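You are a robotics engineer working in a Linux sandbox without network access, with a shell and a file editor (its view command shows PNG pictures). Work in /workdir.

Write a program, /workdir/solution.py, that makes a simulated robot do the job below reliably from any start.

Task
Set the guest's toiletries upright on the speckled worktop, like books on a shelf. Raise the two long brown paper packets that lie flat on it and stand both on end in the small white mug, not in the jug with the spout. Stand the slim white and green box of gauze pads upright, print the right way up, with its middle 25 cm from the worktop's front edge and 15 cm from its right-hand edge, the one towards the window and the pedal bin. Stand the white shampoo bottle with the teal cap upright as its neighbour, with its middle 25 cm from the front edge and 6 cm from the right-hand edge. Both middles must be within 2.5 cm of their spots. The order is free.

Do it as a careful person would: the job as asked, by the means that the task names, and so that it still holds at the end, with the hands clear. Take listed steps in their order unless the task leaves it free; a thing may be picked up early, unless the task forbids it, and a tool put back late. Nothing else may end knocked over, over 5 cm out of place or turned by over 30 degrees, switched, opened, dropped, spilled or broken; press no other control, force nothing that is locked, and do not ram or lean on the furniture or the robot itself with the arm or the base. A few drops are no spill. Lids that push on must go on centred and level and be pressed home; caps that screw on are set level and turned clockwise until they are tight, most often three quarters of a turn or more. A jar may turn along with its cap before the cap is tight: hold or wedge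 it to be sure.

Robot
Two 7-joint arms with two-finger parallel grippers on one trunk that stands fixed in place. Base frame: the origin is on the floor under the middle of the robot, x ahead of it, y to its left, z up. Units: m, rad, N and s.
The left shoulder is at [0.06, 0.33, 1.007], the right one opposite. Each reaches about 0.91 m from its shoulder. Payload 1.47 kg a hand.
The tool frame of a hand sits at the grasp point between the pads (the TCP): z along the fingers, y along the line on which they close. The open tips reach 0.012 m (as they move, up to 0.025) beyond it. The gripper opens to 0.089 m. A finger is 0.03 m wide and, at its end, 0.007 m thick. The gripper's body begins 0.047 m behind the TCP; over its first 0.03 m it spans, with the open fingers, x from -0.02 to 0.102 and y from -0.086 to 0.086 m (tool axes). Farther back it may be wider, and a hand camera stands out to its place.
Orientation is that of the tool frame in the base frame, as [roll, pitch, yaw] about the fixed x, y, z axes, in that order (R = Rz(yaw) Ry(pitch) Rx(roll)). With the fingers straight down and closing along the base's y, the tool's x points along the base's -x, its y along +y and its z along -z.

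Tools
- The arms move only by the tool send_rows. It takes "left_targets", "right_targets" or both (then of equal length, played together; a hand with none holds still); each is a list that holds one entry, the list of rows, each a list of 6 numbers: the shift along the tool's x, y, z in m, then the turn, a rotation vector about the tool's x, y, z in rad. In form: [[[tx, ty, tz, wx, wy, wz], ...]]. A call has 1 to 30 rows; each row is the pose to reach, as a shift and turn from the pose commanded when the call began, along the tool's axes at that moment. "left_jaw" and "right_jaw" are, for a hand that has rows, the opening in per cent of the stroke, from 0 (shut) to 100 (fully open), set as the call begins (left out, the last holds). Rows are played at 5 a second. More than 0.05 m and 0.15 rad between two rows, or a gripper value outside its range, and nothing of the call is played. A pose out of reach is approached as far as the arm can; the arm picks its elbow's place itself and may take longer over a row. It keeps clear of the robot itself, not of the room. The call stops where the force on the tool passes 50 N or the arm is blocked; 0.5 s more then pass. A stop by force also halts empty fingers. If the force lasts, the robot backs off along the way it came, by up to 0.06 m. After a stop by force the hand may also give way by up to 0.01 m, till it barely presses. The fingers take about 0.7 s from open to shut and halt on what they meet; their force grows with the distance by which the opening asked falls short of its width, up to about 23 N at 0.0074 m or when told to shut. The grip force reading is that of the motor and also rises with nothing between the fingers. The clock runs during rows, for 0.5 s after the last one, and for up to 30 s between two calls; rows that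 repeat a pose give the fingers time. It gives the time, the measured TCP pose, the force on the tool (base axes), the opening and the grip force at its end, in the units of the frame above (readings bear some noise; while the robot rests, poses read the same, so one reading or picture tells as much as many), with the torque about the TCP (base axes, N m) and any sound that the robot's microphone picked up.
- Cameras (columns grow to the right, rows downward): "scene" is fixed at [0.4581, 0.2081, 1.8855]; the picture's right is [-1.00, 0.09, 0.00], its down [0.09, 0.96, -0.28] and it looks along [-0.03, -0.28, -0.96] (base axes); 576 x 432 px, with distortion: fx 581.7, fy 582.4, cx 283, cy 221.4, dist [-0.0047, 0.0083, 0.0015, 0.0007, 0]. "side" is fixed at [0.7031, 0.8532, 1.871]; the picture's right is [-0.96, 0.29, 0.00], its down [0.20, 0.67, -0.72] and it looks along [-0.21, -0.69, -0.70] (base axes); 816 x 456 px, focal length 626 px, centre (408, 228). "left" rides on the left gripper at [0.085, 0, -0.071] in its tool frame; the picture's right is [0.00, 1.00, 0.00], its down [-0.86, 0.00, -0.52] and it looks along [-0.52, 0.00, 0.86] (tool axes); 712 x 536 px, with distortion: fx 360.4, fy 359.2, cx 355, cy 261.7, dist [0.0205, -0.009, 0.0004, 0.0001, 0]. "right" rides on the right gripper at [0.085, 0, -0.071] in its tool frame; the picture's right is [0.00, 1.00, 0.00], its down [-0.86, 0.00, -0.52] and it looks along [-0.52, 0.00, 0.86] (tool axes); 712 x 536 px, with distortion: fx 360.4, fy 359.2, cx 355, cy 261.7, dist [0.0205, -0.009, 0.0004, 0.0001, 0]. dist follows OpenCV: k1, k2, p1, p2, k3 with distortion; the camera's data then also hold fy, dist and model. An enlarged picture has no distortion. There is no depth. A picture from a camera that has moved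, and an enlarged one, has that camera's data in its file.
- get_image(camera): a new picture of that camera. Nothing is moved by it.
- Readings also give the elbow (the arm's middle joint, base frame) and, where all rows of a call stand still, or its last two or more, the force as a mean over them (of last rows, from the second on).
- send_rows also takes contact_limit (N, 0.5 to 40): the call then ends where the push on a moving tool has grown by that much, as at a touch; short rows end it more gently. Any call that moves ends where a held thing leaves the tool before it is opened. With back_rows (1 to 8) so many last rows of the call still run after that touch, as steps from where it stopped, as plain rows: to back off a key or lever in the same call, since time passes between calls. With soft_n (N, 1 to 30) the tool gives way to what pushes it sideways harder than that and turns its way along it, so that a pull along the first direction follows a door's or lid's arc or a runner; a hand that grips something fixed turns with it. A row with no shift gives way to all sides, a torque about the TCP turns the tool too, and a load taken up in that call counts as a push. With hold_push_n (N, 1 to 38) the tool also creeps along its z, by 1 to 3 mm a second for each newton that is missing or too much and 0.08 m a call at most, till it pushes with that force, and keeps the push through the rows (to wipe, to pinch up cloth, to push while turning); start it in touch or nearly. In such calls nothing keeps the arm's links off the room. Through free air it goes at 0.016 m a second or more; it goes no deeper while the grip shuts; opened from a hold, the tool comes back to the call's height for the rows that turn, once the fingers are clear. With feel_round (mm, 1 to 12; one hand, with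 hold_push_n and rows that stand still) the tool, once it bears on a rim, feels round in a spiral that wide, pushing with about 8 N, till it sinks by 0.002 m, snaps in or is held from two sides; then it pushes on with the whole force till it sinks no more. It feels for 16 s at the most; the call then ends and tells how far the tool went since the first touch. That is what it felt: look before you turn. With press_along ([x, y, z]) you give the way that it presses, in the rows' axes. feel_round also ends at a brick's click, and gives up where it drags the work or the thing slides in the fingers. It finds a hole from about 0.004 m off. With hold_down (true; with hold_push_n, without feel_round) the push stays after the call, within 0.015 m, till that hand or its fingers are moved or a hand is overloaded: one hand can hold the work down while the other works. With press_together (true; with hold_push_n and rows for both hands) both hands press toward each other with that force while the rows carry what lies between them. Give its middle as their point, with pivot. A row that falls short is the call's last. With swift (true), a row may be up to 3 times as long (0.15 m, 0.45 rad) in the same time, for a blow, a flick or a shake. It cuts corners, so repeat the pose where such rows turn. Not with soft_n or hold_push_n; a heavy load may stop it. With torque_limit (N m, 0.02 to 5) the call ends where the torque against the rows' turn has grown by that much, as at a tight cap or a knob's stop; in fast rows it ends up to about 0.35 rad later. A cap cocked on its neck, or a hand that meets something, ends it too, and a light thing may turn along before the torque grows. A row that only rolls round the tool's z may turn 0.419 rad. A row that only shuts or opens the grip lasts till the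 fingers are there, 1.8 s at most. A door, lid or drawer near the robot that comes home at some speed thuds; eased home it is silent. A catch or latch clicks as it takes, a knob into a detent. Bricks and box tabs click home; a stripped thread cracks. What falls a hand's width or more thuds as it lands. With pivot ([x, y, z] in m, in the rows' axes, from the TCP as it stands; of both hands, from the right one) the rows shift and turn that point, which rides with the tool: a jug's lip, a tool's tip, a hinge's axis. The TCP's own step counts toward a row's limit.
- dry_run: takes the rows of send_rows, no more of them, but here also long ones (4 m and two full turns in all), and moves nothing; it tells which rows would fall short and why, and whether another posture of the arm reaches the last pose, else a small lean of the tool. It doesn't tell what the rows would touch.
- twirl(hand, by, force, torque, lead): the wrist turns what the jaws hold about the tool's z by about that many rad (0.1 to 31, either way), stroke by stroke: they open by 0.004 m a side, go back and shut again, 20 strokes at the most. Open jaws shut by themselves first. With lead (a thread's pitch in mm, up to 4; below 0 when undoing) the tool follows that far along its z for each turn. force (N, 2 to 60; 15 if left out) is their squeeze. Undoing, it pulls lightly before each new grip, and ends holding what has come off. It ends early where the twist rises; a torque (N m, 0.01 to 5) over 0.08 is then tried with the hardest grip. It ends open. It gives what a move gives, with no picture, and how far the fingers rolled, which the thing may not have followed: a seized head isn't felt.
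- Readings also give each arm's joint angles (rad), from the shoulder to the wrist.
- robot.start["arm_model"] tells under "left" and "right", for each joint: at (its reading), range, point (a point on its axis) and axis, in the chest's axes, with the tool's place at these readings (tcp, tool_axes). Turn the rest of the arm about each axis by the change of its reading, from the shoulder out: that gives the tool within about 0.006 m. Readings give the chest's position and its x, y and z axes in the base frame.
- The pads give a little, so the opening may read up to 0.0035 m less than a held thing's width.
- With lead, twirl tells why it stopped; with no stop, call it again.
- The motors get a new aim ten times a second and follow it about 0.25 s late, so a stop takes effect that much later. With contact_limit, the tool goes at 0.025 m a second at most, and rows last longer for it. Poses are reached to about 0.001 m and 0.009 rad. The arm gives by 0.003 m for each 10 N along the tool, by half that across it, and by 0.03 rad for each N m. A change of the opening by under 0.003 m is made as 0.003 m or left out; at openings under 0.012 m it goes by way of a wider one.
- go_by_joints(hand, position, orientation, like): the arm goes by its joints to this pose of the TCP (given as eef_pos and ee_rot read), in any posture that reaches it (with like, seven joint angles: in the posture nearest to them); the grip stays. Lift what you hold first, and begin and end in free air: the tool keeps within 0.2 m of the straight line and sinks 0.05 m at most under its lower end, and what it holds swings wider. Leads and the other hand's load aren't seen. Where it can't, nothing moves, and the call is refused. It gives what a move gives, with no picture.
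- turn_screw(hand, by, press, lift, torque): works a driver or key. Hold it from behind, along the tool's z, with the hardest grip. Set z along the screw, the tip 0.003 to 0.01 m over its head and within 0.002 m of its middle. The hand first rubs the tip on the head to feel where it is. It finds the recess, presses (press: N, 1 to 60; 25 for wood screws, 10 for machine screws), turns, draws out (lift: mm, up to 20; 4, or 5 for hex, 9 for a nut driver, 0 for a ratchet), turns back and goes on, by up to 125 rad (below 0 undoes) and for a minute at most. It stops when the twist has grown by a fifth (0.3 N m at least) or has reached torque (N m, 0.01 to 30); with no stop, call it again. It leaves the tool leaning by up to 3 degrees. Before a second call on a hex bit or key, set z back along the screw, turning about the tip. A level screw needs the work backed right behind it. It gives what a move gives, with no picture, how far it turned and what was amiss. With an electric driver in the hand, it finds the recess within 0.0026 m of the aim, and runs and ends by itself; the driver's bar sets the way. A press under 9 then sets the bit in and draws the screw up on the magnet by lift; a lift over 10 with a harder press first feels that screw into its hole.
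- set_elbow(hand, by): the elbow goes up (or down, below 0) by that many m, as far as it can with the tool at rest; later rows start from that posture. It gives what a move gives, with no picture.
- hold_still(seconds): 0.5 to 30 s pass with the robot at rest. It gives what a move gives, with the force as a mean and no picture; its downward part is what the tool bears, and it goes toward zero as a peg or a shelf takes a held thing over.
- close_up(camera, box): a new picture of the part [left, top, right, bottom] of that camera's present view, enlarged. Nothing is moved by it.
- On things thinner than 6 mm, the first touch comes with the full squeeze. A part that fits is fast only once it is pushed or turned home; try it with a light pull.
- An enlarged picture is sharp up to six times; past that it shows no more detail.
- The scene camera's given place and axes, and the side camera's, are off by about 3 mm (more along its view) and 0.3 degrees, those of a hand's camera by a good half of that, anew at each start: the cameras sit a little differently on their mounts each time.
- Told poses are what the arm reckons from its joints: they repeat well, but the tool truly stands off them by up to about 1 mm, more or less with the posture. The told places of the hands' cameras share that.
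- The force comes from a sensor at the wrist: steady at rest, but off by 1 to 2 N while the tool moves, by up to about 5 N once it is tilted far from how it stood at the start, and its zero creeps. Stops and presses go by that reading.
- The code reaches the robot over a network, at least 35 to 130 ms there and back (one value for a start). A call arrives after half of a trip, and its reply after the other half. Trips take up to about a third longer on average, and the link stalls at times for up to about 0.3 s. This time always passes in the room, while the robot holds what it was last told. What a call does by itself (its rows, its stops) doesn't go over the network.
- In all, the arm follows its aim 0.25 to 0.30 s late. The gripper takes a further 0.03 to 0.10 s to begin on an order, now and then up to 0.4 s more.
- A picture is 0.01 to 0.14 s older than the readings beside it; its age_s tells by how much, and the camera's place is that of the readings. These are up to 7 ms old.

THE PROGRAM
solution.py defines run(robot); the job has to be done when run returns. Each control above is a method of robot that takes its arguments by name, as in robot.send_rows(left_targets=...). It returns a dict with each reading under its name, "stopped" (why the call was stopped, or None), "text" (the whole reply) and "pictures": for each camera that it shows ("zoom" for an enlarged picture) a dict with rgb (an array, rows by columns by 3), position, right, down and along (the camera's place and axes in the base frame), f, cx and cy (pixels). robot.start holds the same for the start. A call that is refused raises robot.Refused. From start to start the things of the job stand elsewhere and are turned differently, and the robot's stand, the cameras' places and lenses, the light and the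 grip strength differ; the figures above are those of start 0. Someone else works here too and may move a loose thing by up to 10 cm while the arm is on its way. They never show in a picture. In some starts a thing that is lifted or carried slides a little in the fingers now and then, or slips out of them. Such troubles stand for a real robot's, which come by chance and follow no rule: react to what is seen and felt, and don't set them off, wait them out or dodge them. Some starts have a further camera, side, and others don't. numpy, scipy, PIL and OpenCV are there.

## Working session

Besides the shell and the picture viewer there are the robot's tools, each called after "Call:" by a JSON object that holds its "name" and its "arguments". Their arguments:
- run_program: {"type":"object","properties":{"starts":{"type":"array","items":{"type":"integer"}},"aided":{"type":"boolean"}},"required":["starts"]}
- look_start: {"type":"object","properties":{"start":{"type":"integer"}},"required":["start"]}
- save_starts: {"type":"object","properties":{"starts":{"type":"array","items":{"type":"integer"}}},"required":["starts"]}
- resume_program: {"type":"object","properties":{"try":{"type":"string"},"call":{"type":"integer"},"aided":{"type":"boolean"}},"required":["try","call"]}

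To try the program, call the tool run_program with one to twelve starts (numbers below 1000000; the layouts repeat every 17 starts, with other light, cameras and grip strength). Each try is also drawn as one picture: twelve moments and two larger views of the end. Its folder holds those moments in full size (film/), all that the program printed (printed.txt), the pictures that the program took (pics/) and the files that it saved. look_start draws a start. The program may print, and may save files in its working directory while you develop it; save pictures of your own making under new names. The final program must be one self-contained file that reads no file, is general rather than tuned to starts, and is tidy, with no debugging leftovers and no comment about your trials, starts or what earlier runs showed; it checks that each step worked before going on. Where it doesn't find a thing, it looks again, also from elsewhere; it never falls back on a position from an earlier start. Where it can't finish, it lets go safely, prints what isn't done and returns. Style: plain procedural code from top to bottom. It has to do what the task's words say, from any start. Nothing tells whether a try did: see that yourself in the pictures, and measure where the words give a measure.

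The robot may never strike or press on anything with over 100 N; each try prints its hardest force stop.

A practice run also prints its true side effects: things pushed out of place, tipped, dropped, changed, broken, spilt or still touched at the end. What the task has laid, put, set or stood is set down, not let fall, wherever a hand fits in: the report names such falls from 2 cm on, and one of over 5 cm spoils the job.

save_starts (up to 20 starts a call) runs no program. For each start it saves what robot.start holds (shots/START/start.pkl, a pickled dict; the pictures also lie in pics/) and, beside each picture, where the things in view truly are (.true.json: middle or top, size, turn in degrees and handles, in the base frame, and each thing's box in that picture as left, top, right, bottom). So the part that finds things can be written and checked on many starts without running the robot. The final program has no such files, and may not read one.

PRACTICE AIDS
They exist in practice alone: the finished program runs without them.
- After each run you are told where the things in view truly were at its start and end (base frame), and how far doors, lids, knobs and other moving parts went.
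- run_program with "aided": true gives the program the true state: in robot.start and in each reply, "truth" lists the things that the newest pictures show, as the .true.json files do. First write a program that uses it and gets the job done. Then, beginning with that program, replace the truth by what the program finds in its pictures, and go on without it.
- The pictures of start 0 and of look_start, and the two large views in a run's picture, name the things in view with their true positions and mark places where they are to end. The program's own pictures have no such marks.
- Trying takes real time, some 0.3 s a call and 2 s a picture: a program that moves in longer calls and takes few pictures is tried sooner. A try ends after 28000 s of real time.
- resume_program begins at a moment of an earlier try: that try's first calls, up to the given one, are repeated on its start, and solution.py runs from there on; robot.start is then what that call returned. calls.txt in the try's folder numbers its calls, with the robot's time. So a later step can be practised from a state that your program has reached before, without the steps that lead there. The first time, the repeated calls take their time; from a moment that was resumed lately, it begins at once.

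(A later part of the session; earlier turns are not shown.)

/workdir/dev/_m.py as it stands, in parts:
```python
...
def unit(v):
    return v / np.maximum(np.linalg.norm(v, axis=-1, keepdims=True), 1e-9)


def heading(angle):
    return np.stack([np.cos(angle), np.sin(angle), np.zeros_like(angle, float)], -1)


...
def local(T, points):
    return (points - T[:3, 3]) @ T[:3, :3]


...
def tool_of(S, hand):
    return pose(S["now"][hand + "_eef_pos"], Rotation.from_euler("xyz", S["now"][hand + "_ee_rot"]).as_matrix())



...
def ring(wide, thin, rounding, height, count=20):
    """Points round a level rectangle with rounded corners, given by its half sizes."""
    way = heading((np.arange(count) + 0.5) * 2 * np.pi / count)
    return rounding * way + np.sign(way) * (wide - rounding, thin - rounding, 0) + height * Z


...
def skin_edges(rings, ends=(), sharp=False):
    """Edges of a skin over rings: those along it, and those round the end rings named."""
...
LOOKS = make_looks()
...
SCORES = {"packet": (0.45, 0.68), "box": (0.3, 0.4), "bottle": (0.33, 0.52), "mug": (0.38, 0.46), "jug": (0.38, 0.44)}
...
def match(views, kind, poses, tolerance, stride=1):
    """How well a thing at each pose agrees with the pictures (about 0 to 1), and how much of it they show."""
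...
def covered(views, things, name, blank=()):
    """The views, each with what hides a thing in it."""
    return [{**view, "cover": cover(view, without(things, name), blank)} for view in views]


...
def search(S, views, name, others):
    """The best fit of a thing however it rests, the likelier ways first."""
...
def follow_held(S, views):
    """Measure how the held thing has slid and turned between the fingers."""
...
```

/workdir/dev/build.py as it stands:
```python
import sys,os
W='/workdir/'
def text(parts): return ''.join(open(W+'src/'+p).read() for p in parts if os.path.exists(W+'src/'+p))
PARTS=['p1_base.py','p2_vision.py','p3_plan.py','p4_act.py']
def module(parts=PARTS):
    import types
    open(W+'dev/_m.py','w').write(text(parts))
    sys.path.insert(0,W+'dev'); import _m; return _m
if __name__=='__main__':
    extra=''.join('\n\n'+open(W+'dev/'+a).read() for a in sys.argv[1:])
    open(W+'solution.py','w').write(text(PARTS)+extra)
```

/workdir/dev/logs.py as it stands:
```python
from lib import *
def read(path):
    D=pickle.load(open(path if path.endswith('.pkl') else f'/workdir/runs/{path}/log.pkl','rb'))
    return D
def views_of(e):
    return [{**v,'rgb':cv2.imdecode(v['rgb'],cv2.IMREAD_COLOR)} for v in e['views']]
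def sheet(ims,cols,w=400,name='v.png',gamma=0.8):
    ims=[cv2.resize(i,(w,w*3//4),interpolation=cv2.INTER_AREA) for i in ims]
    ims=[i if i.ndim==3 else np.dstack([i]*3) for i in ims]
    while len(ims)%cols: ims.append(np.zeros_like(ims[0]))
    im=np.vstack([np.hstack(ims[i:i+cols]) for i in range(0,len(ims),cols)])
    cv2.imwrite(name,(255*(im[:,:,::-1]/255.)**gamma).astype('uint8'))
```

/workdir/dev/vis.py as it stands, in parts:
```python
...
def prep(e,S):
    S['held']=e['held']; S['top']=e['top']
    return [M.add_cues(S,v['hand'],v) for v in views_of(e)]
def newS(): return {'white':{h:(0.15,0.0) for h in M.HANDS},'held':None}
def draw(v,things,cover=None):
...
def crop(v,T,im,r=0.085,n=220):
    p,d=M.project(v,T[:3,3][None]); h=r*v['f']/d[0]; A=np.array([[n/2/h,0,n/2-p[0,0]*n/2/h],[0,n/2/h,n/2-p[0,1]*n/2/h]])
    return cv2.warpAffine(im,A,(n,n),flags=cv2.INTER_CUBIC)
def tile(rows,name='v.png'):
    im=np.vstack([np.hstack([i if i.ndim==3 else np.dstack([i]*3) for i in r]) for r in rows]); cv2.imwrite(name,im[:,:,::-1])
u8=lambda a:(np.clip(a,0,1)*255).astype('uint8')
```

Call:
{"name": "run_program", "arguments": {"starts": [51,56,57,61,64], "aided": true}}

```text
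start 51: the program ran to its end; ended at 405 s after 232 calls; force stops 0; side effects: none; picture: runs/015_start51/film.png
truly, at the start (base frame, m): dental kit packet middle [0.489, 0.103, 0.776], turned 92.0 degrees; mug middle [0.664, 0.041, 0.817], turned 100.0 degrees; comb packet middle [0.428, -0.065, 0.774], turned -106.0 degrees; shampoo bottle middle [0.356, -0.22, 0.867], turned -90.0 degrees; wash cupboard worktop top [0.609, -0.062, 0.77], turned -90.0 degrees; box of gauze pads middle [0.46, -0.155, 0.822], turned 0.0 degrees; shampoo bottle flip lid middle [0.356, -0.22, 0.97], turned to -0.0 degrees (shut 0.0, open 150.0); white jug middle [0.45, 0.242, 0.843], turned -60.0 degrees; kettle lid middle [0.711, 0.279, 0.985], turned to -0.0 degrees (shut 0.0, open 82.0); shower gel bottle flip lid middle [0.8, -0.25, 0.95], turned to -0.0 degrees (shut 0.0, open 150.0); kettle switch middle [0.613, 0.227, 0.808], turned to 0.0 degrees (shut 0.0, open 14.0); lid middle [0.8, 0.0, 1.036], turned -90.0 degrees; sponge middle [0.565, 0.25, 0.786]
truly, at the end (base frame, m): dental kit packet middle [0.695, 0.015, 0.874], turned -105.0 degrees; mug middle [0.664, 0.041, 0.817], turned 100.0 degrees; comb packet middle [0.64, 0.022, 0.861], turned 95.0 degrees; shampoo bottle middle [0.582, -0.232, 0.867], turned -178.0 degrees; wash cupboard worktop top [0.609, -0.062, 0.77], turned -90.0 degrees; box of gauze pads middle [0.584, -0.141, 0.822], turned 1.0 degrees; shampoo bottle flip lid middle [0.582, -0.232, 0.97], turned to -0.0 degrees (shut 0.0, open 150.0); white jug middle [0.45, 0.242, 0.843], turned -60.0 degrees; kettle lid middle [0.711, 0.279, 0.985], turned to -0.0 degrees (shut 0.0, open 82.0)
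truly, parts that move: shampoo bottle flip lid turns from 0 (shut) to 150 (open) degrees: -0 at the start, -0 to -0 on the way, -0 at the end; kettle lid turns from 0 (shut) to 82 (open) degrees: -0 at the start, -0 to -0 on the way, -0 at the end; shower gel bottle flip lid turns from 0 (shut) to 150 (open) degrees: -0 at the start, -0 to -0 on the way, -0 at the end; kettle switch turns from 0 (shut) to 14 (open) degrees: 0 at the start, 0 to 0 on the way, 0 at the end; wash cupboard drawer slides from 0 (shut) to 415 (open) mm: 0 at the start, 0 to 0 on the way, 0 at the end; top drawer unit drawer slides from 0 (shut) to 415 (open) mm: 0 at the start, 0 to 0 on the way, 0 at the end
Both packets stand in the mug, box and bottle on their spots.
['box', 'bottle(toppled)', 'packet 1', 'packet 2', 'bottle(lost)', 'bottle'] cpu 86 looks 38 leans [3, 31]

start 56: the program ran to its end; ended at 384 s after 236 calls; force stops 0; side effects: none; picture: runs/015_start56/film.png
truly, at the start (base frame, m): dental kit packet middle [0.445, 0.102, 0.776], turned -91.0 degrees; mug middle [0.661, -0.006, 0.817], turned 18.0 degrees; comb packet middle [0.46, 0.01, 0.774], turned -90.0 degrees; shampoo bottle middle [0.466, -0.204, 0.867], turned -90.0 degrees; wash cupboard worktop top [0.609, -0.062, 0.77], turned -90.0 degrees; box of gauze pads middle [0.467, -0.045, 0.822], turned 0.0 degrees; shampoo bottle flip lid middle [0.466, -0.204, 0.97], turned to -0.0 degrees (shut 0.0, open 150.0); white jug middle [0.45, 0.242, 0.843], turned -60.0 degrees; kettle lid middle [0.711, 0.279, 0.985], turned to -0.0 degrees (shut 0.0, open 82.0); lid middle [0.8, 0.0, 1.036], turned -90.0 degrees; kettle switch middle [0.613, 0.227, 0.808], turned to 0.0 degrees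 (shut 0.0, open 14.0); sponge middle [0.565, 0.25, 0.786]
truly, at the end (base frame, m): dental kit packet middle [0.669, -0.004, 0.861], turned 109.0 degrees; mug middle [0.661, -0.006, 0.817], turned 18.0 degrees; comb packet middle [0.615, -0.014, 0.872], turned 95.0 degrees; shampoo bottle middle [0.583, -0.23, 0.867], turned 177.0 degrees; wash cupboard worktop top [0.609, -0.062, 0.77], turned -90.0 degrees; box of gauze pads middle [0.59, -0.131, 0.822], turned 0.0 degrees; shampoo bottle flip lid middle [0.583, -0.229, 0.97], turned to -0.0 degrees (shut 0.0, open 150.0); white jug middle [0.45, 0.242, 0.843], turned -60.0 degrees; kettle lid middle [0.711, 0.279, 0.985], turned to -0.0 degrees (shut 0.0, open 82.0)
truly, parts that move: shampoo bottle flip lid turns from 0 (shut) to 150 (open) degrees: -0 at the start, -0 to -0 on the way, -0 at the end; kettle lid turns from 0 (shut) to 82 (open) degrees: -0 at the start, -0 to -0 on the way, -0 at the end; kettle switch turns from 0 (shut) to 14 (open) degrees: 0 at the start, 0 to 0 on the way, 0 at the end; shower gel bottle flip lid turns from 0 (shut) to 150 (open) degrees: -0 at the start, -0 to -0 on the way, -0 at the end; wash cupboard drawer slides from 0 (shut) to 415 (open) mm: 0 at the start, 0 to 0 on the way, 0 at the end; spray bottle trigger turns from 0 (shut) to 20 (open) degrees: -0 at the start, -0 to -0 on the way, -0 at the end; top drawer unit drawer slides from 0 (shut) to 415 (open) mm: 0 at the start, 0 to 0 on the way, 0 at the end
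Both packets stand in the mug, box and bottle on their spots.
['box', 'bottle(toppled)', 'packet 1', 'packet 2', 'bottle*', 'bottle'] cpu 74 looks 40 leans [29, 2]

start 57: the program ran to its end; ended at 339 s after 198 calls; force stops 0; side effects: none; picture: runs/015_start57/film.png
truly, at the start (base frame, m): dental kit packet middle [0.46, 0.16, 0.776], turned -90.0 degrees; mug middle [0.673, 0.1, 0.817], turned -175.0 degrees; comb packet middle [0.404, 0.044, 0.774], turned 131.0 degrees; shampoo bottle middle [0.483, -0.15, 0.867], turned -90.0 degrees; wash cupboard worktop top [0.609, -0.012, 0.77], turned -90.0 degrees; box of gauze pads middle [0.426, -0.081, 0.822], turned 0.0 degrees; shampoo bottle flip lid middle [0.483, -0.15, 0.97], turned to -0.0 degrees (shut 0.0, open 150.0); white jug middle [0.45, 0.292, 0.843], turned -60.0 degrees; kettle lid middle [0.711, 0.329, 0.985], turned to -0.0 degrees (shut 0.0, open 82.0); lid middle [0.8, 0.05, 1.036], turned -90.0 degrees; kettle switch middle [0.613, 0.277, 0.808], turned to 0.0 degrees (shut 0.0, open 14.0); sponge middle [0.565, 0.3, 0.786]
truly, at the end (base frame, m): dental kit packet middle [0.72, 0.11, 0.874], turned 107.0 degrees; mug middle [0.673, 0.1, 0.817], turned -175.0 degrees; comb packet middle [0.661, 0.101, 0.871], turned -89.0 degrees; shampoo bottle middle [0.584, -0.183, 0.867], turned -3.0 degrees; wash cupboard worktop top [0.609, -0.012, 0.77], turned -90.0 degrees; box of gauze pads middle [0.595, -0.079, 0.822], turned 1.0 degrees; shampoo bottle flip lid middle [0.584, -0.183, 0.97], turned to -0.0 degrees (shut 0.0, open 150.0); white jug middle [0.45, 0.292, 0.843], turned -60.0 degrees; kettle lid middle [0.711, 0.329, 0.985], turned to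 -0.0 degrees (shut 0.0, open 82.0)
truly, parts that move: shampoo bottle flip lid turns from 0 (shut) to 150 (open) degrees: -0 at the start, -0 to -0 on the way, -0 at the end; kettle lid turns from 0 (shut) to 82 (open) degrees: -0 at the start, -0 to -0 on the way, -0 at the end; kettle switch turns from 0 (shut) to 14 (open) degrees: 0 at the start, 0 to 0 on the way, 0 at the end; shower gel bottle flip lid turns from 0 (shut) to 150 (open) degrees: -0 at the start, -0 to -0 on the way, -0 at the end; wash cupboard drawer slides from 0 (shut) to 415 (open) mm: 0 at the start, 0 to 0 on the way, 0 at the end; spray bottle trigger turns from 0 (shut) to 20 (open) degrees: -0 at the start, -0 to -0 on the way, -0 at the end; top drawer unit drawer slides from 0 (shut) to 415 (open) mm: 0 at the start, 0 to 0 on the way, 0 at the end; second drawer unit drawer slides from 0 (shut) to 415 (open) mm: 0 at the start, 0 to 0 on the way, 0 at the end
Both packets stand in the mug, box and bottle on their spots.
['box', 'bottle(toppled)', 'packet 1', 'packet 2', 'bottle'] cpu 73 looks 33 leans [8, 9]

start 61: the program ran to its end; ended at 528 s after 299 calls; force stops 0; side effects: none; picture: runs/015_start61/film.png
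truly, at the start (base frame, m): dental kit packet middle [0.46, 0.16, 0.776], turned -90.0 degrees; mug middle [0.655, 0.088, 0.817], turned -98.0 degrees; comb packet middle [0.529, -0.145, 0.774], turned -133.0 degrees; shampoo bottle middle [0.365, -0.15, 0.867], turned -90.0 degrees; wash cupboard worktop top [0.609, -0.012, 0.77], turned -90.0 degrees; box of gauze pads middle [0.463, 0.01, 0.822], turned 0.0 degrees; shampoo bottle flip lid middle [0.365, -0.15, 0.97], turned to -0.0 degrees (shut 0.0, open 150.0); white jug middle [0.45, 0.292, 0.843], turned -60.0 degrees; kettle lid middle [0.711, 0.329, 0.985], turned to -0.0 degrees (shut 0.0, open 82.0); kettle switch middle [0.613, 0.277, 0.808], turned to 0.0 degrees (shut 0.0, open 14.0); sponge middle [0.565, 0.3, 0.786]; shower gel bottle flip lid middle [0.8, -0.2, 0.95], turned to -0.0 degrees (shut 0.0, open 150.0); lid middle [0.8, 0.05, 1.036], turned -90.0 degrees
truly, at the end (base frame, m): dental kit packet middle [0.672, 0.128, 0.862], turned 145.0 degrees; mug middle [0.654, 0.089, 0.817], turned -96.0 degrees; comb packet middle [0.637, 0.089, 0.872], turned 145.0 degrees; shampoo bottle middle [0.578, -0.173, 0.867], turned 0.0 degrees; wash cupboard worktop top [0.609, -0.012, 0.77], turned -90.0 degrees; box of gauze pads middle [0.588, -0.094, 0.822], turned -179.0 degrees; shampoo bottle flip lid middle [0.578, -0.173, 0.97], turned to -0.0 degrees (shut 0.0, open 150.0); white jug middle [0.45, 0.292, 0.843], turned -60.0 degrees; kettle lid middle [0.711, 0.329, 0.985], turned to -0.0 degrees (shut 0.0, open 82.0)
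truly, parts that move: shampoo bottle flip lid turns from 0 (shut) to 150 (open) degrees: -0 at the start, -0 to -0 on the way, -0 at the end; kettle lid turns from 0 (shut) to 82 (open) degrees: -0 at the start, -0 to -0 on the way, -0 at the end; kettle switch turns from 0 (shut) to 14 (open) degrees: 0 at the start, 0 to 0 on the way, 0 at the end; shower gel bottle flip lid turns from 0 (shut) to 150 (open) degrees: -0 at the start, -0 to -0 on the way, -0 at the end; wash cupboard drawer slides from 0 (shut) to 415 (open) mm: 0 at the start, 0 to 0 on the way, 0 at the end; top drawer unit drawer slides from 0 (shut) to 415 (open) mm: 0 at the start, 0 to 0 on the way, 0 at the end
Both packets stand in the mug, box and bottle on their spots.
['box(toppled)', 'packet 1', 'packet 2(x)', 'bottle', 'box', 'bottle', 'packet 2(lost)', 'packet 2'] cpu 105 looks 50 leans [25, 8]

start 64: the program ran to its end; ended at 330 s after 197 calls; force stops 0; side effects: none; picture: runs/015_start64/film.png
truly, at the start (base frame, m): dental kit packet middle [0.442, 0.137, 0.776], turned -93.0 degrees; mug middle [0.639, 0.04, 0.817], turned 139.0 degrees; comb packet middle [0.46, 0.06, 0.774], turned -90.0 degrees; shampoo bottle middle [0.473, -0.18, 0.867], turned -90.0 degrees; wash cupboard worktop top [0.609, -0.012, 0.77], turned -90.0 degrees; box of gauze pads middle [0.44, -0.093, 0.822], turned 0.0 degrees; shampoo bottle flip lid middle [0.473, -0.18, 0.97], turned to -0.0 degrees (shut 0.0, open 150.0); white jug middle [0.45, 0.292, 0.843], turned -60.0 degrees; kettle lid middle [0.711, 0.329, 0.985], turned to -0.0 degrees (shut 0.0, open 82.0); lid middle [0.8, 0.05, 1.036], turned -90.0 degrees; kettle switch middle [0.613, 0.277, 0.808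], turned to 0.0 degrees (shut 0.0, open 14.0); sponge middle [0.565, 0.3, 0.786]
truly, at the end (base frame, m): dental kit packet middle [0.681, 0.037, 0.874], turned 110.0 degrees; mug middle [0.639, 0.04, 0.817], turned 139.0 degrees; comb packet middle [0.625, 0.017, 0.872], turned 111.0 degrees; shampoo bottle middle [0.583, -0.181, 0.867], turned -178.0 degrees; wash cupboard worktop top [0.609, -0.012, 0.77], turned -90.0 degrees; box of gauze pads middle [0.583, -0.091, 0.822], turned 0.0 degrees; shampoo bottle flip lid middle [0.583, -0.18, 0.97], turned to -0.0 degrees (shut 0.0, open 150.0); white jug middle [0.45, 0.292, 0.843], turned -60.0 degrees; kettle lid middle [0.711, 0.329, 0.985], turned to -0.0 degrees (shut 0.0, open 82.0)
truly, parts that move: shampoo bottle flip lid turns from 0 (shut) to 150 (open) degrees: -0 at the start, -0 to -0 on the way, -0 at the end; kettle lid turns from 0 (shut) to 82 (open) degrees: -0 at the start, -0 to -0 on the way, -0 at the end; kettle switch turns from 0 (shut) to 14 (open) degrees: 0 at the start, 0 to 0 on the way, 0 at the end; shower gel bottle flip lid turns from 0 (shut) to 150 (open) degrees: -0 at the start, -0 to -0 on the way, -0 at the end; wash cupboard drawer slides from 0 (shut) to 415 (open) mm: 0 at the start, 0 to 0 on the way, 0 at the end; top drawer unit drawer slides from 0 (shut) to 415 (open) mm: 0 at the start, 0 to 0 on the way, 0 at the end
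Both packets stand in the mug, box and bottle on their spots.
['box', 'bottle(toppled)', 'packet 1', 'packet 2', 'bottle'] cpu 64 looks 33 leans [6, 7]
```

```bash
cd /workdir/runs; grep -A22 "PLAN.*bottle" 015_start51/notes.txt | tail -30 | grep -v "call [0-9]* $" | cut -c1-150; echo ======; grep -v "call [0-9]* $" 015_start61/notes.txt | sed 's/: the force on the tool changed by.*|/ F/' | cut -c1-150
```

```text
 set_down True dz 0.0027 F [-0.1, -0.1, 0.5] open 0.0381 call 104
   w 17 call 106 bottle err9 (0.53,30) | H:packet 1 MOVED9 err7 (0.69,42)
 stands_well True bottom 0.0007 off [0.006 0.012]
   S4 18 call 122 bottle err9 lean90 (0.60,174) | packet 1 lean5in (0.78,134)
PLAN call 122 packet 2:left az-10/45->3/-48 spare=False 0s
   w 19 call 128 bottle err9 (0.62,60)
   w 20 call 131 bottle err8 (0.53,84)
   w 21 call 135 bottle err7 (0.52,78)
--
PLAN call 163 bottle:right az31/-0->90/90 spare=False 1s
   w 26 call 168 bottle err9 (0.65,57) | packet 2 err43
   w 27 call 171 bottle err9 (0.67,57) | packet 2 err43
   w 28 call 175 box (0.40,46) | bottle err9 (0.63,57) | packet 2 err43
 take True 0.0751 26.5 call 176
   w 29 call 179 box (0.39,50) | H:bottle MOVED26 err8 (0.66,57) | packet 2 err43
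  stop 180 send_rows stopped in row 5 (right hand): the held thing left the tool; the commanded  | [[0.4967, -0.2241, 0.9005]]
 not held bottle 0.0644
   S4 30 call 194 bottle err9 lean90 (0.61,174) | packet 1 lean3in (0.69,87) | packet 2 lean3in (0.41,51)
PLAN call 194 bottle:right az-36/0->90/90 spare=False 1s
   w 31 call 199 bottle err9 (0.66,57)
   w 32 call 202 bottle err9 (0.68,57)
   w 33 call 206 box (0.40,46) | bottle err9 (0.62,57)
 take True 0.0751 27.2 call 207
   w 34 call 210 box (0.39,49) | H:bottle err7 (0.64,57)
   w 35 call 213 box (0.39,42) | H:bottle err2 (0.65,57)
  stop 215 send_rows stopped in row 10 (right hand): the force on the tool changed by as much as | [[0.5816, -0.2314, 0.8326]]
 set_down True dz 0.0001 F [-0.2, 1.1, -2.7] open 0.0751 call 215
   w 36 call 217 box (0.39,42) | H:bottle err1 (0.65,57)
 stands_well True bottom -0.0001 off [0.   0.01]
   S4 37 call 232 packet 1 lean4in (0.72,85) | packet 2 err7 lean32in (0.48,53)
======
PLAN call 12 box:right az-1/20->0/20 spare=False 0s
 take True 0.0255 13.5 call 25
   S4 4 call 42 box lean90 (0.63,177)
PLAN call 42 packet 1:right az-0/35->30/-52 spare=False 0s
 take True 0.0383 13.3 call 56
   w 8 call 59 H:packet 1 err4 (0.75,52)
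   w 9 call 63 H:packet 1 MOVED10 err7 (0.76,67)
   w 10 call 66 H:packet 1 err7 (0.73,62)
  stop 68 send_rows stopped in row 23 (right hand) F [[0.6524, 0.1085, 0.917]]
 set_down True dz 0.0061 F [0.1, 0.2, 0.4] open 0.0383 call 68
   w 11 call 70 H:packet 1 err8 (0.65,37) | mug MOVED8 (0.50,66)
 stands_well True bottom 0.0141 off [0.008 0.078]
   S4 12 call 86 box lean90 (0.63,177) | packet 1 err7 lean30in (0.79,142) | packet 2 (0.65,93)
PLAN call 86 packet 2:left az-43/35->10/-58 spare=False 0s
   w 13 call 92 packet 1 err7
   w 14 call 95 packet 1 err7
   w 15 call 99 packet 1 err7 | packet 2 MOVED66 (0.54,56)
 take False 0.0647 0.1 call 99
   S4 16 call 113 box lean90 (0.63,177) | packet 1 err8 lean29in (0.77,141) | packet 2 (0.67,92)
PLAN call 113 bottle:right az-92/-45->0/-45 spare=False 2s
   w 17 call 118 packet 1 err8 | packet 2 (0.67,35)
   w 18 call 121 packet 1 err8 | packet 2 (0.63,48)
   w 19 call 125 packet 1 err8 | packet 2 (0.61,47)
 take True 0.0455 27.4 call 126
   w 20 call 129 H:bottle err1 (0.15,0) | packet 1 err8 | packet 2 (0.62,45)
   w 21 call 132 H:bottle err3 (0.71,57) | packet 1 err8
  stop 134 send_rows stopped in row 11 (right hand) F [[0.5665, -0.1664, 0.9017]]
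 set_down True dz 0.0008 F [0.2, 0.0, -3.0] open 0.0455 call 134
   w 22 call 136 H:bottle err3 (0.67,57) | packet 1 err8
 stands_well True bottom 0.0004 off [0.001 0.008]
   S4 23 call 150 box lean90 (0.64,177) | packet 1 err6 lean30in (0.76,143) | packet 2 (0.66,94)
PLAN call 150 box:left az-91/45->-90/-45 spare=False 0s
   w 24 call 155 packet 1 err6 | jug err7 (0.43,69)
   w 25 call 158 packet 1 err6 | jug err7 (0.45,56)
   w 26 call 162 packet 1 err6 | jug err7 (0.47,29)
 take True 0.0713 10.3 call 163
   w 27 call 166 H:box err2 (0.51,64) | packet 1 err6 | jug err7 (0.53,38)
   w 28 call 170 H:box MOVED11 err9 (0.56,46) | packet 1 err6 | jug err7 (0.52,62)
  stop 173 send_rows stopped in row 2 (left hand) F [[0.5889, -0.0834, 0.8444]]
 set_down True dz -0.0055 F [-0.4, -0.7, 0.3] open 0.0713 call 173
   w 29 call 175 H:box err6 (0.52,43) | packet 1 err6 | jug err7 (0.47,56)
 stands_well True bottom -0.0053 off [0.009 0.055]
   S4 30 call 190 packet 1 err10 lean32in (0.77,143) | packet 2 (0.68,89)
PLAN call 190 bottle:right az-6/60->0/60 spare=False 0s
   w 31 call 195 packet 1 err10
   w 32 call 198 packet 1 err10
   w 33 call 202 packet 1 err10
 take True 0.0435 27.8 call 203
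   w 34 call 206 H:bottle MOVED29 err5 (0.70,71) | packet 1 err10 | packet 2 (0.67,37)
   w 35 call 209 H:bottle err5 (0.68,76) | packet 1 err10
  stop 211 send_rows stopped in row 10 (right hand) F [[0.5651, -0.1702, 0.937]]
 set_down True dz 0.0011 F [0.5, 0.0, -3.0] open 0.0432 call 211
   w 36 call 213 H:bottle err5 (0.69,73) | packet 1 err10
 stands_well True bottom 0.0011 off [0.002 0.022]
   S4 37 call 228 packet 1 err11 lean31in (0.76,143) | packet 2 (0.68,90)
PLAN call 228 packet 2:right az-43/45->55/-48 spare=False 0s
   w 38 call 234 packet 1 err11
   w 39 call 237 packet 1 err11
   w 40 call 241 packet 1 err11
 take True 0.0383 15.6 call 242
   w 41 call 245 packet 1 err11 | H:packet 2 err4 (0.71,52)
  stop 246 send_rows stopped in row 6 (right hand): the held thing left the tool; the commanded  | [[0.4256, -0.1152, 0.9683]]
 not held packet 2 0.0339
   S4 42 call 260 packet 1 err9 lean30in (0.77,144)
PLAN call 260 packet 2:right az-38/45->55/-48 spare=False 0s
   w 43 call 266 packet 1 err9
   w 44 call 269 packet 1 err9
   w 45 call 273 packet 1 err9
 take True 0.0383 15.6 call 274
   w 46 call 277 packet 1 err9 | H:packet 2 err2 (0.73,55)
   w 47 call 280 packet 1 err9 | H:packet 2 err4 (0.73,61)
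  stop 282 send_rows stopped in row 24 (right hand) F [[0.6217, 0.0683, 0.9216]]
 set_down True dz -0.0003 F [0.6, -0.4, 0.8] open 0.0383 call 282
   w 48 call 284 packet 1 err7 | H:packet 2 err5 (0.63,36)
 stands_well True bottom 0.0100 off [0.004 0.021]
   S4 49 call 299 packet 1 err8 lean25in (0.59,65) | packet 2 err15 lean9in (0.63,73) | jug err7 (0.50,223)
```

View /workdir/runs/015_start61/film.png

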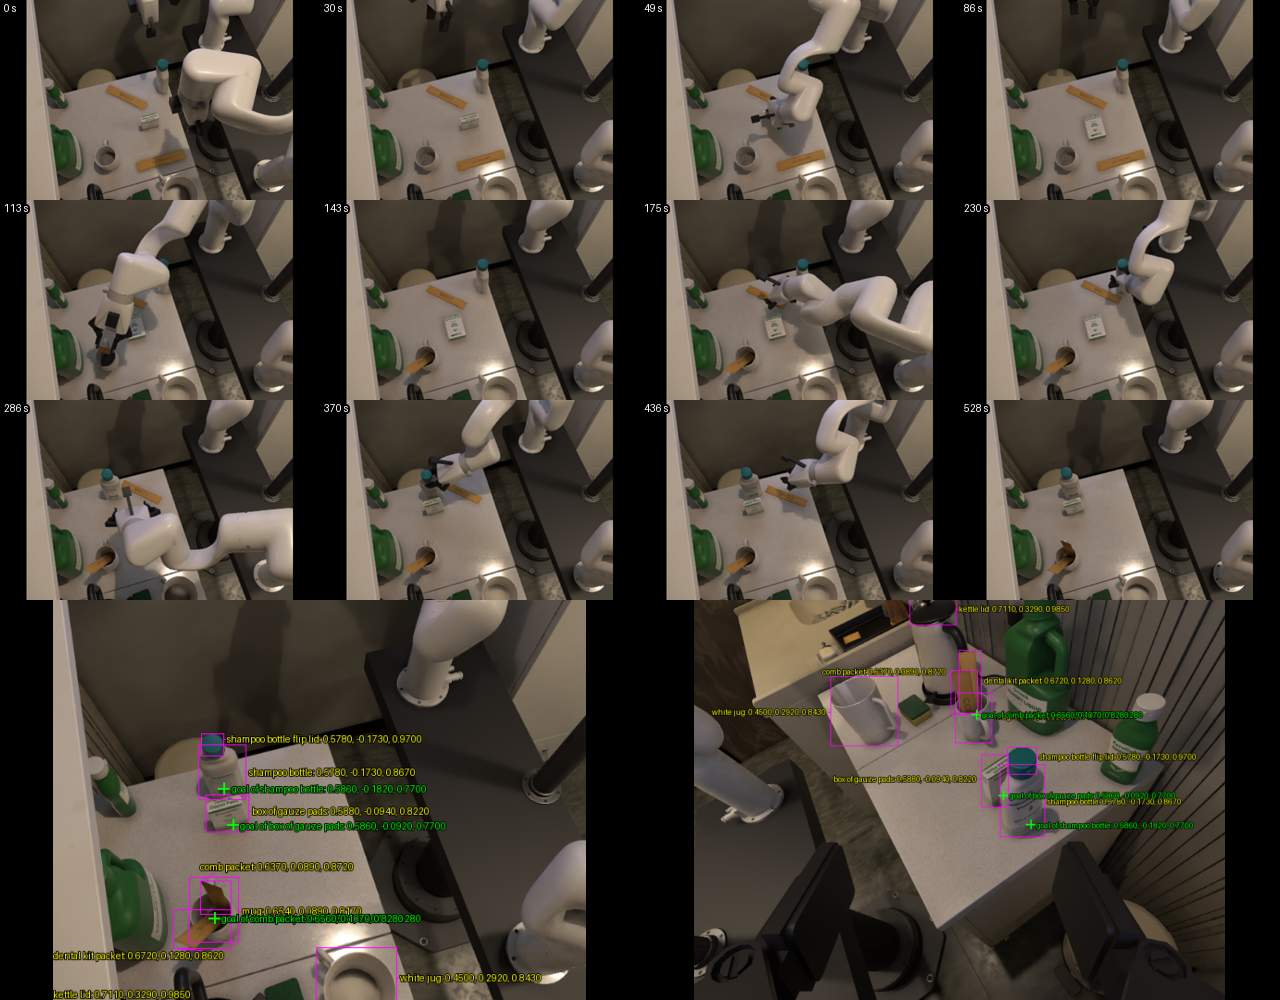

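```bash
cd /workdir/dev; cat > w5.py <<'EOF'
from vis import *
row=[];rows=[]
for a in sys.argv[1:]:
    r,i=a.split(':'); e=read(r)['log'][int(i)]; n=e['held'][0]; T=e['after'][n]; S=newS()
    V=prep(e,S)
    for v in V:
        im=u8((v['rgb']/255.)**0.75); c=crop(v,T,im,0.12,400); d=crop(v,T,draw({**v,'rgb':im},{n:T}),0.12,400)
        row+= [d] if v['hand']==e['held'][1] else [c,d]
    rows.append(row); row=[]
tile(rows)
EOF
python w5.py 015_start61:10 012_start34:20 012_start45:13
```

```text
(no output)
```

View /workdir/dev/v.png

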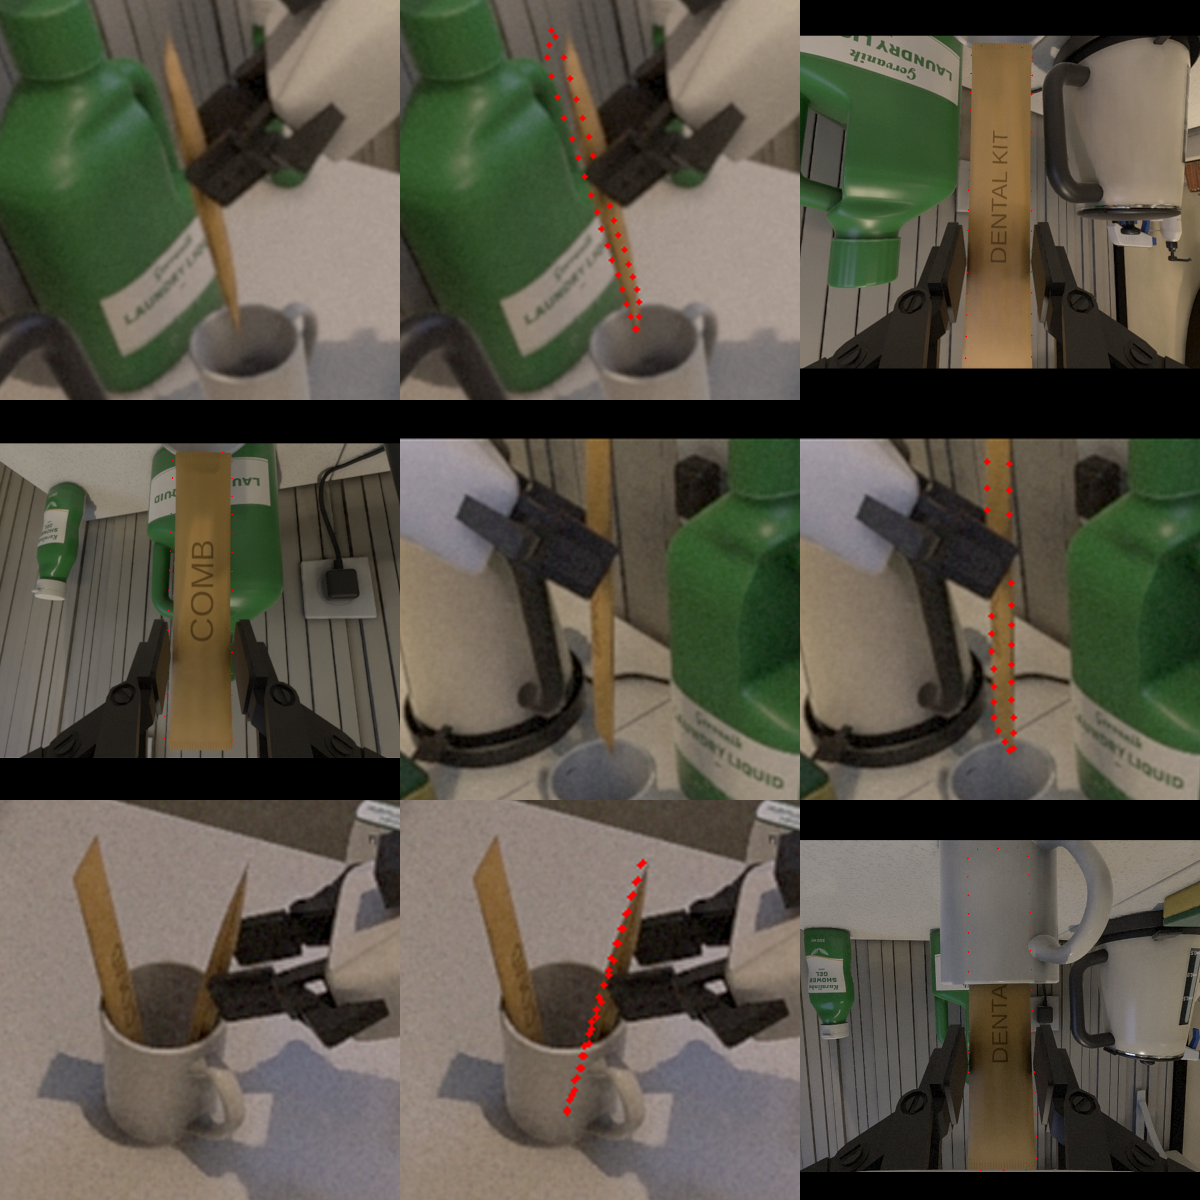

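```bash
cd /workdir/dev; cat > w6.py <<'EOF'
from vis import *
import copy
runs=sorted(glob.glob('/workdir/runs/01[245]_start*/log.pkl'))
flat=M.LOOKS['packet']
def pillow(count,t,k,w=0.019):
    base=M.ring(1,1,1,0,count); base=base/np.abs(base[:,:2]).max(0).tolist().__add__([1]) if False else base/np.r_[np.abs(base[:,:2]).max(0),1]
    rings=[base*(w,th,0)+h*M.Z for th,h in((0.0005,-0.0965),(t,-k),(t,k),(0.0005,0.0965))]
    return (np.array(M.skin_edges(rings,(0,-1))),flat[1])
variants={'flat':flat,'p6':pillow(6,0.005,0.05),'p4':pillow(4,0.003,0.06),'p4b':pillow(4,0.004,0.055),'p8':pillow(8,0.005,0.055),'p8b':pillow(8,0.004,0.06)}
variants={k:v for k,v in variants.items() if k in sys.argv[1:]}
res={k:[] for k in variants}
for r in runs:
    L=read(r)['log']; on={}; S=newS()
    for i,e in enumerate(L):
        if i==0: prep(e,S)
        if not(e['held'] and e['held'][0].startswith('packet')): on={}; continue
        n,h=e['held']; tool=M.tool_of({'now':e['now']},h); V=prep(e,S); S['now']=e['now']
        t=min([e['truth'][k] for k in('comb packet','dental kit packet')],key=lambda t:np.linalg.norm(np.array(t['centre'])-e['after'][n][:3,3]))
        for k,look in variants.items():
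            M.LOOKS['packet']=look; S['things']=dict(e['things'])
            if k in on: S['things'][n]=tool@np.linalg.inv(on[k])
            M.follow_held(S,V); A=S['things'][n]; on[k]=np.linalg.inv(A)@tool
            if t['tilt']>45:
                d=1000*(A[:3,3]-t['centre'])@A[:3,:3]; tl=np.degrees(np.arccos(abs(A[2,1])))-min(t['tilt'],180-t['tilt'])
                res[k].append([*d,tl,M.match(M.covered(V,S['things'],n),'packet',A[None],0.002)[0][0],t['centre'][2]>0.9])
for k,v in res.items():
    v=np.array(v)
    for above in (1,0):
        u=v[v[:,5]==above]; print(k,'above' if above else 'down ',len(u),'mean',u[:,:5].mean(0).round(2),'std',u[:,:5].std(0).round(2),'max y %.1f'%np.abs(u[:,1]).max())
EOF
export OMP_NUM_THREADS=1 OPENBLAS_NUM_THREADS=1; (python w6.py flat p6 p4 > a.txt 2>&1 & sleep 2; python w6.py p4b p8 p8b > b.txt 2>&1; wait); cat a.txt b.txt
```

```text
flat above 32 mean [0.46 0.4  0.81 0.04 0.72] std [1.44 2.52 3.01 0.62 0.03] max y 7.1
flat down  30 mean [ 0.37  1.82  0.17 -0.12  0.65] std [1.44 3.06 3.22 1.39 0.11] max y 8.1
p6 above 32 mean [ 0.22  0.21  1.35 -0.12  0.69] std [1.44 2.11 2.78 0.76 0.04] max y 5.6
p6 down  30 mean [ 0.17  0.53 -0.08  0.33  0.61] std [1.2  2.69 3.14 1.16 0.1 ] max y 5.2
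p4 above 32 mean [ 0.35  0.34  1.07 -0.24  0.68] std [1.4  2.07 3.36 0.71 0.04] max y 5.0
p4 down  30 mean [ 0.26  0.68 -0.61  0.43  0.61] std [1.45 2.97 3.77 1.79 0.11] max y 6.4
p4b above 32 mean [ 0.14  0.85  0.76 -0.54  0.66] std [1.49 3.41 2.84 1.84 0.05] max y 14.3
p4b down  30 mean [-0.06  1.57 -0.5   0.05  0.59] std [1.3  4.08 2.4  2.5  0.11] max y 19.5
p8 above 32 mean [ 0.16  0.25  1.75 -0.27  0.69] std [1.53 2.05 2.79 0.63 0.04] max y 5.3
p8 down  30 mean [0.17 0.9  0.79 0.49 0.61] std [1.52 2.23 3.53 1.39 0.11] max y 5.3
p8b above 32 mean [ 0.31  0.32  0.82 -0.21  0.69] std [1.31 1.96 3.34 0.62 0.04] max y 4.7
p8b down  30 mean [0.45 0.81 0.02 0.06 0.61] std [1.39 2.67 3.24 1.15 0.11] max y 5.7
```

```bash
cd /workdir/dev; cat > w7.py <<'EOF'
import re,glob,collections,sys
lo=collections.defaultdict(list)
for f in sorted(g for p in sys.argv[1:] for g in glob.glob(f'/workdir/runs/{p}_start*/notes.txt')):
    for l in open(f):
        m=re.match(r'\s+(S\d+|w)( GONE \[.*?\])? (\d+) call \d+ (.*)',l)
        if not m: continue
        if m[2] or 'NONE' in l: print(f.split('/')[3],l.strip()[:150])
        for p in m[4].split('|'):
            q=re.match(r'\s*(H:)?(\w+)( \d)?(.*)\((-?[\d.]+),(\d+)\)',p)
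            if q and not('MOVED' in q[4] and float(q[5])<0.2): lo[(m[1][0],q[1] or '',q[2]+(' in' if q[4].strip().endswith('in') else ''))].append((float(q[5]),int(q[6]),f.split('/')[3][:3]+f.split('/')[3][9:]+':'+m[3]))
for k in sorted(lo): print(k,len(lo[k]),sorted(lo[k])[:4])
EOF
python w7.py 012 014 015 | sed "s/'//g"; cat v9.py
```

```text
(S, , bottle) 7 [(0.6, 174, 01551:11), (0.6, 174, 01551:18), (0.61, 120, 01557:11), (0.61, 120, 01557:18)]
(S, , box) 9 [(0.46, 121, 01246:25), (0.46, 121, 01246:26), (0.47, 121, 01246:28), (0.47, 148, 01246:18)]
(S, , jug) 1 [(0.5, 223, 01561:49)]
(S, , packet) 8 [(0.64, 79, 01240:21), (0.65, 75, 01245:7), (0.65, 93, 01561:12), (0.66, 94, 01561:23)]
(S, , packet in) 88 [(0.41, 51, 01551:30), (0.48, 53, 01551:37), (0.54, 49, 01237:28), (0.55, 63, 01245:14)]
(w, , bottle) 34 [(0.52, 24, 01557:27), (0.52, 30, 01557:14), (0.52, 30, 01557:15), (0.52, 30, 01557:17)]
(w, , box) 23 [(0.33, 36, 01455:9), (0.35, 55, 01245:17), (0.36, 45, 01245:3), (0.36, 54, 01245:4)]
(w, , jug) 13 [(0.43, 22, 01235:14), (0.43, 69, 01561:24), (0.44, 63, 01240:11), (0.45, 56, 01561:25)]
(w, , mug) 17 [(0.43, 55, 01245:6), (0.43, 64, 01455:13), (0.44, 38, 01245:18), (0.44, 53, 01234:19)]
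(w, , packet) 30 [(0.54, 56, 01561:15), (0.61, 47, 01561:19), (0.61, 56, 01246:19), (0.61, 57, 01246:8)]
(w, H:, bottle) 58 [(0.14, 0, 01458:11), (0.15, 0, 01245:25), (0.15, 0, 01561:20), (0.16, 0, 01466:11)]
(w, H:, box) 55 [(0.49, 57, 01245:18), (0.51, 64, 01561:27), (0.52, 43, 01561:29), (0.53, 52, 01234:6)]
(w, H:, packet) 95 [(0.41, 13, 01245:6), (0.5, 32, 01237:20), (0.59, 49, 01245:4), (0.62, 30, 01455:20)]
from vis import *
import os
DRAW=eval(os.environ.get('DRAW','[]')); ims=[]
def replay(r):
    D=read(r); L=D['log']; S=newS(); TR=truths(L); S['things']={}
    for i,e in enumerate(L):
        if os.environ.get('SURV') and not e['search']: continue
        V=prep(e,S); S['now']=e['now']; S['fits']={}
        if i and L[i-1]['held'] and not e['held'] and not os.environ.get('SURV'): n=L[i-1]['held'][0]; S['things'][n]=e['things'][n]
        if all(p in S['things'] and p in e['things'] for p in M.PACKETS):
            d=lambda a,b:M.apart(S['things'][a],e['things'][b])[0]
            if not L[i-1]['held'] and d('packet 1','packet 2')+d('packet 2','packet 1')<d('packet 1','packet 1')+d('packet 2','packet 2'):
                S['things']['packet 1'],S['things']['packet 2']=S['things']['packet 2'],S['things']['packet 1']
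        if e['held']: n=e['held'][0]; S['things'][n]=e['things'][n]
        t=time.process_time(); gone=M.find_things(S,V) if e['search'] else M.follow_things(S,V); t=time.process_time()-t
        out=['GONE %s %.2f %d'%(n,S['fits'][n]['score'],S['fits'][n]['shown']) for n in gone or []]
        for n in M.THINGS:
            if n not in S['things']: out.append(f'{n}:NONE'); continue
            T=S['things'][n]; held=e['held'] and e['held'][0]==n
            c=[(np.linalg.norm(true_pose(m,x)[:3,3]-T[:3,3])*1000,x) for m,x in TR[i].items() if M.kind_of(m)==M.kind_of(n)]
            d,x=min(c,key=lambda a:a[0]); f=S['fits'].get(n,{'score':0,'shown':0})
            tl=np.degrees(np.arccos(min(1,abs(T[2,2 if n not in M.PACKETS else 1]))))
            if M.in_mug(S,n) and not e['search'] and not held: continue
            if d>(10 if n=='jug' else 7) or (held and d>7) or (x['tilt']>3 and not held): out.append('%s%s%s %.0fmm tilt %.0f/%.0f (%.2f,%d)'%('H:' if held else '',n,'*'*int(M.in_mug(S,n)),d,tl,x['tilt'],f['score'],f['shown']))
        if (int(r[9:]),i) in DRAW: ims.extend(draw(v,S['things']) for v in V)
        if out: print(r[9:],i,'S' if e['search'] else 'w','%.1fs'%t,' | '.join(out),flush=True)
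for r in sys.argv[1:]: replay([x for x in RUNS if x.endswith('start'+r)][0] if r.isdigit() else r)
if ims: sheet(ims,4 if len(ims)>4 else 2,470 if len(ims)>4 else 700,gamma=0.8)
```

```bash
cd /workdir/dev; cat > w8.py <<'EOF'
from vis import *
runs=sorted(glob.glob('/workdir/runs/01[245]_start*/log.pkl'))
flat=M.LOOKS['packet']
def pillow(count,t,k,w=0.019):
    base=M.ring(1,1,1,0,count); base=base/np.r_[np.abs(base[:,:2]).max(0),1]
    rings=[base*(w,th,0)+h*M.Z for th,h in((0.0005,-0.0965),(t,-k),(t,k),(0.0005,0.0965))]
    return (np.array(M.skin_edges(rings,(0,-1))),flat[1])
if sys.argv[1]!='flat': M.LOOKS['packet']=pillow(8,0.004,0.06); M.SCORES['packet']=(0.42,0.64)
res={'flat':[],'in':[],'two':[]}; t0=time.process_time()
for r in runs:
    L=read(r)['log']; S=newS(); idx=[i for i,e in enumerate(L) if e['search'] and len(e['views'])==4]
    for i in sorted({idx[0],idx[len(idx)//2+1],idx[-1]}):
        e=L[i]; V=prep(e,S); found={n:T for n,T in e['after'].items() if n not in M.PACKETS}; tr=[e['truth'][k] for k in('comb packet','dental kit packet')]
        for n in M.PACKETS:
            f=M.search(S,V,n,found)
            if f['score']>M.SCORES['packet'][0]: found[n]=f['pose']
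            t=min(tr,key=lambda t:np.linalg.norm(np.array(t['centre'])-f['pose'][:3,3])) if 'pose' in f else tr[0]
            d=1000*np.linalg.norm(np.array(t['centre'])-f['pose'][:3,3]) if 'pose' in f else 99; tr.remove(t)
            two=all(e['truth'][k]['tilt']>20 for k in('comb packet','dental kit packet'))
            res['two' if two else 'in' if t['tilt']>20 else 'flat'].append((d,f['score']))
for k,v in res.items():
    v=np.array(v); print(sys.argv[1],k,len(v),'err med %.1f'%np.median(v[:,0]),np.sort(v[:,0])[-5:].round(),'score med %.2f'%np.median(v[:,1]),np.sort(v[:,1])[:5].round(2))
print('cpu',time.process_time()-t0)
EOF
export OMP_NUM_THREADS=1 OPENBLAS_NUM_THREADS=1; (python w8.py flat > a.txt 2>&1 & sleep 2; python w8.py pillow > b.txt 2>&1; wait); cat a.txt b.txt
```

```text
flat flat 48 err med 2.2 [4. 4. 4. 4. 4.] score med 0.82 [0.74 0.75 0.75 0.77 0.77]
flat in 14 err med 3.5 [ 5.  5.  6.  8. 10.] score med 0.72 [0.68 0.68 0.69 0.69 0.69]
flat two 40 err med 2.8 [ 9. 10. 11. 15. 43.] score med 0.66 [0.48 0.54 0.56 0.56 0.56]
cpu 142.772911808
pillow flat 48 err med 1.9 [4. 4. 4. 4. 5.] score med 0.81 [0.71 0.73 0.73 0.76 0.76]
pillow in 14 err med 3.6 [5. 6. 7. 7. 8.] score med 0.66 [0.62 0.63 0.64 0.65 0.65]
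pillow two 40 err med 3.0 [10. 10. 12. 44. 52.] score med 0.60 [0.45 0.47 0.49 0.5  0.51]
cpu 160.864630965
```

```bash
cd /workdir/dev; cat > w9.py <<'EOF'
from vis import *
for r in sorted(g for p in sys.argv[1:] for g in glob.glob(f'/workdir/runs/{p}_start*/log.pkl')):
    L=read(r)['log']
    for i,e in enumerate(L[:-1]):
        if not(e['held'] and e['held'][0].startswith('packet') and L[i+1]['search'] and e['after'][e['held'][0]][2,2]>0.9): continue
        n,h=e['held']; A=e['after'][n]; k=min(('comb packet','dental kit packet'),key=lambda k:np.linalg.norm(np.array(e['truth'][k]['centre'])-A[:3,3]))
        t=e['truth'][k]; m=e['truth']['mug']; ax=np.array(m['centre'])-0.019*M.heading(np.radians(m['yaw']))
        y=M.unit(A[:3,1]*(1,1,0)); c=(np.array(t['centre'])-ax)@y; sg=np.sign(c); lean=abs(90-t['tilt'])*np.sign(A[:3,2]@y)*sg
        B=L[i-1]['after'][n]; tb=L[i-1]['truth'][k]; tool=M.tool_of({'now':e['now']},h)
        print(r.split('/')[3][9:],k[:4],'side %+d'%sg,'grip %.3f'%M.local(A,tool[:3,3])[2],'centre %.1f lean %d foot %.1f'%(1000*c*sg,lean,1000*c*sg-96*np.sin(np.radians(lean))),'side off %.1f'%(1000*(np.array(t['centre'])-ax)@A[:3,0]),'z %.3f'%t['centre'][2],'| err out %.1f mug %.1f'%(1000*sg*(B[:3,3]-tb['centre'])@y,1000*sg*(L[i-1]['after']['mug'][:3,3]-ax)@y),'-> %d'%abs(90-L[i+1]['truth'][k]['tilt']))
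EOF
python w9.py 014 015
```

```text
53 comb side +1 grip 0.050 centre 23.0 lean 5 foot 14.7 side off 2.5 z 0.872 | err out 2.4 mug 0.6 -> 33
53 dent side -1 grip 0.035 centre 25.2 lean 0 foot 25.2 side off 0.0 z 0.875 | err out 0.6 mug -0.9 -> 0
55 dent side +1 grip 0.039 centre 23.1 lean 3 foot 18.1 side off 4.7 z 0.874 | err out 1.1 mug -1.9 -> 8
55 comb side -1 grip 0.046 centre 24.1 lean 3 foot 19.1 side off 4.5 z 0.872 | err out 2.3 mug 0.7 -> 6
58 dent side +1 grip 0.033 centre 26.5 lean 6 foot 16.5 side off 1.4 z 0.874 | err out 1.9 mug 3.8 -> 32
58 comb side -1 grip 0.036 centre 24.7 lean 1 foot 23.0 side off 0.1 z 0.872 | err out -1.5 mug -4.7 -> 23
59 comb side +1 grip 0.078 centre 26.3 lean 4 foot 19.6 side off -2.8 z 0.872 | err out 2.4 mug 3.0 -> 4
59 dent side -1 grip 0.054 centre 25.7 lean 3 foot 20.7 side off -2.1 z 0.874 | err out -2.6 mug -2.5 -> 6
65 dent side +1 grip 0.048 centre 25.6 lean 3 foot 20.5 side off 1.4 z 0.874 | err out 2.6 mug 2.3 -> 6
65 comb side -1 grip 0.031 centre 23.3 lean 2 foot 19.9 side off 4.0 z 0.872 | err out -1.1 mug -2.0 -> 8
66 dent side +1 grip 0.044 centre 24.7 lean 2 foot 21.3 side off 0.4 z 0.875 | err out -0.2 mug -1.2 -> 6
66 comb side -1 grip 0.047 centre 27.9 lean 4 foot 21.2 side off -1.5 z 0.872 | err out -2.2 mug 1.4 -> 4
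51 dent side +1 grip 0.057 centre 26.5 lean 3 foot 21.4 side off -0.0 z 0.874 | err out -2.4 mug -2.0 -> 5
51 comb side -1 grip 0.058 centre 25.4 lean 4 foot 18.7 side off 1.5 z 0.872 | err out 1.8 mug 1.4 -> 28
56 dent side +1 grip 0.048 centre 24.5 lean 4 foot 17.9 side off -2.2 z 0.874 | err out -0.3 mug 1.1 -> 32
56 comb side -1 grip 0.046 centre 26.9 lean 1 foot 25.2 side off -1.7 z 0.872 | err out -1.0 mug -1.7 -> 1
57 dent side +1 grip 0.033 centre 23.0 lean 3 foot 17.9 side off -1.4 z 0.874 | err out 1.5 mug 0.6 -> 8
57 comb side -1 grip 0.047 centre 23.9 lean 3 foot 18.9 side off -0.4 z 0.872 | err out -1.3 mug -2.6 -> 8
61 dent side +1 grip 0.037 centre 17.7 lean -1 foot 19.4 side off -4.6 z 0.875 | err out 5.8 mug -1.0 -> 32
61 comb side -1 grip 0.047 centre 25.6 lean 4 foot 18.9 side off -4.5 z 0.872 | err out -0.9 mug -0.6 -> 3
64 dent side +1 grip 0.040 centre 25.0 lean 3 foot 20.0 side off -2.1 z 0.874 | err out 1.0 mug 0.1 -> 7
64 comb side -1 grip 0.049 centre 26.4 lean 3 foot 21.4 side off -1.4 z 0.872 | err out -0.7 mug -0.4 -> 5
```

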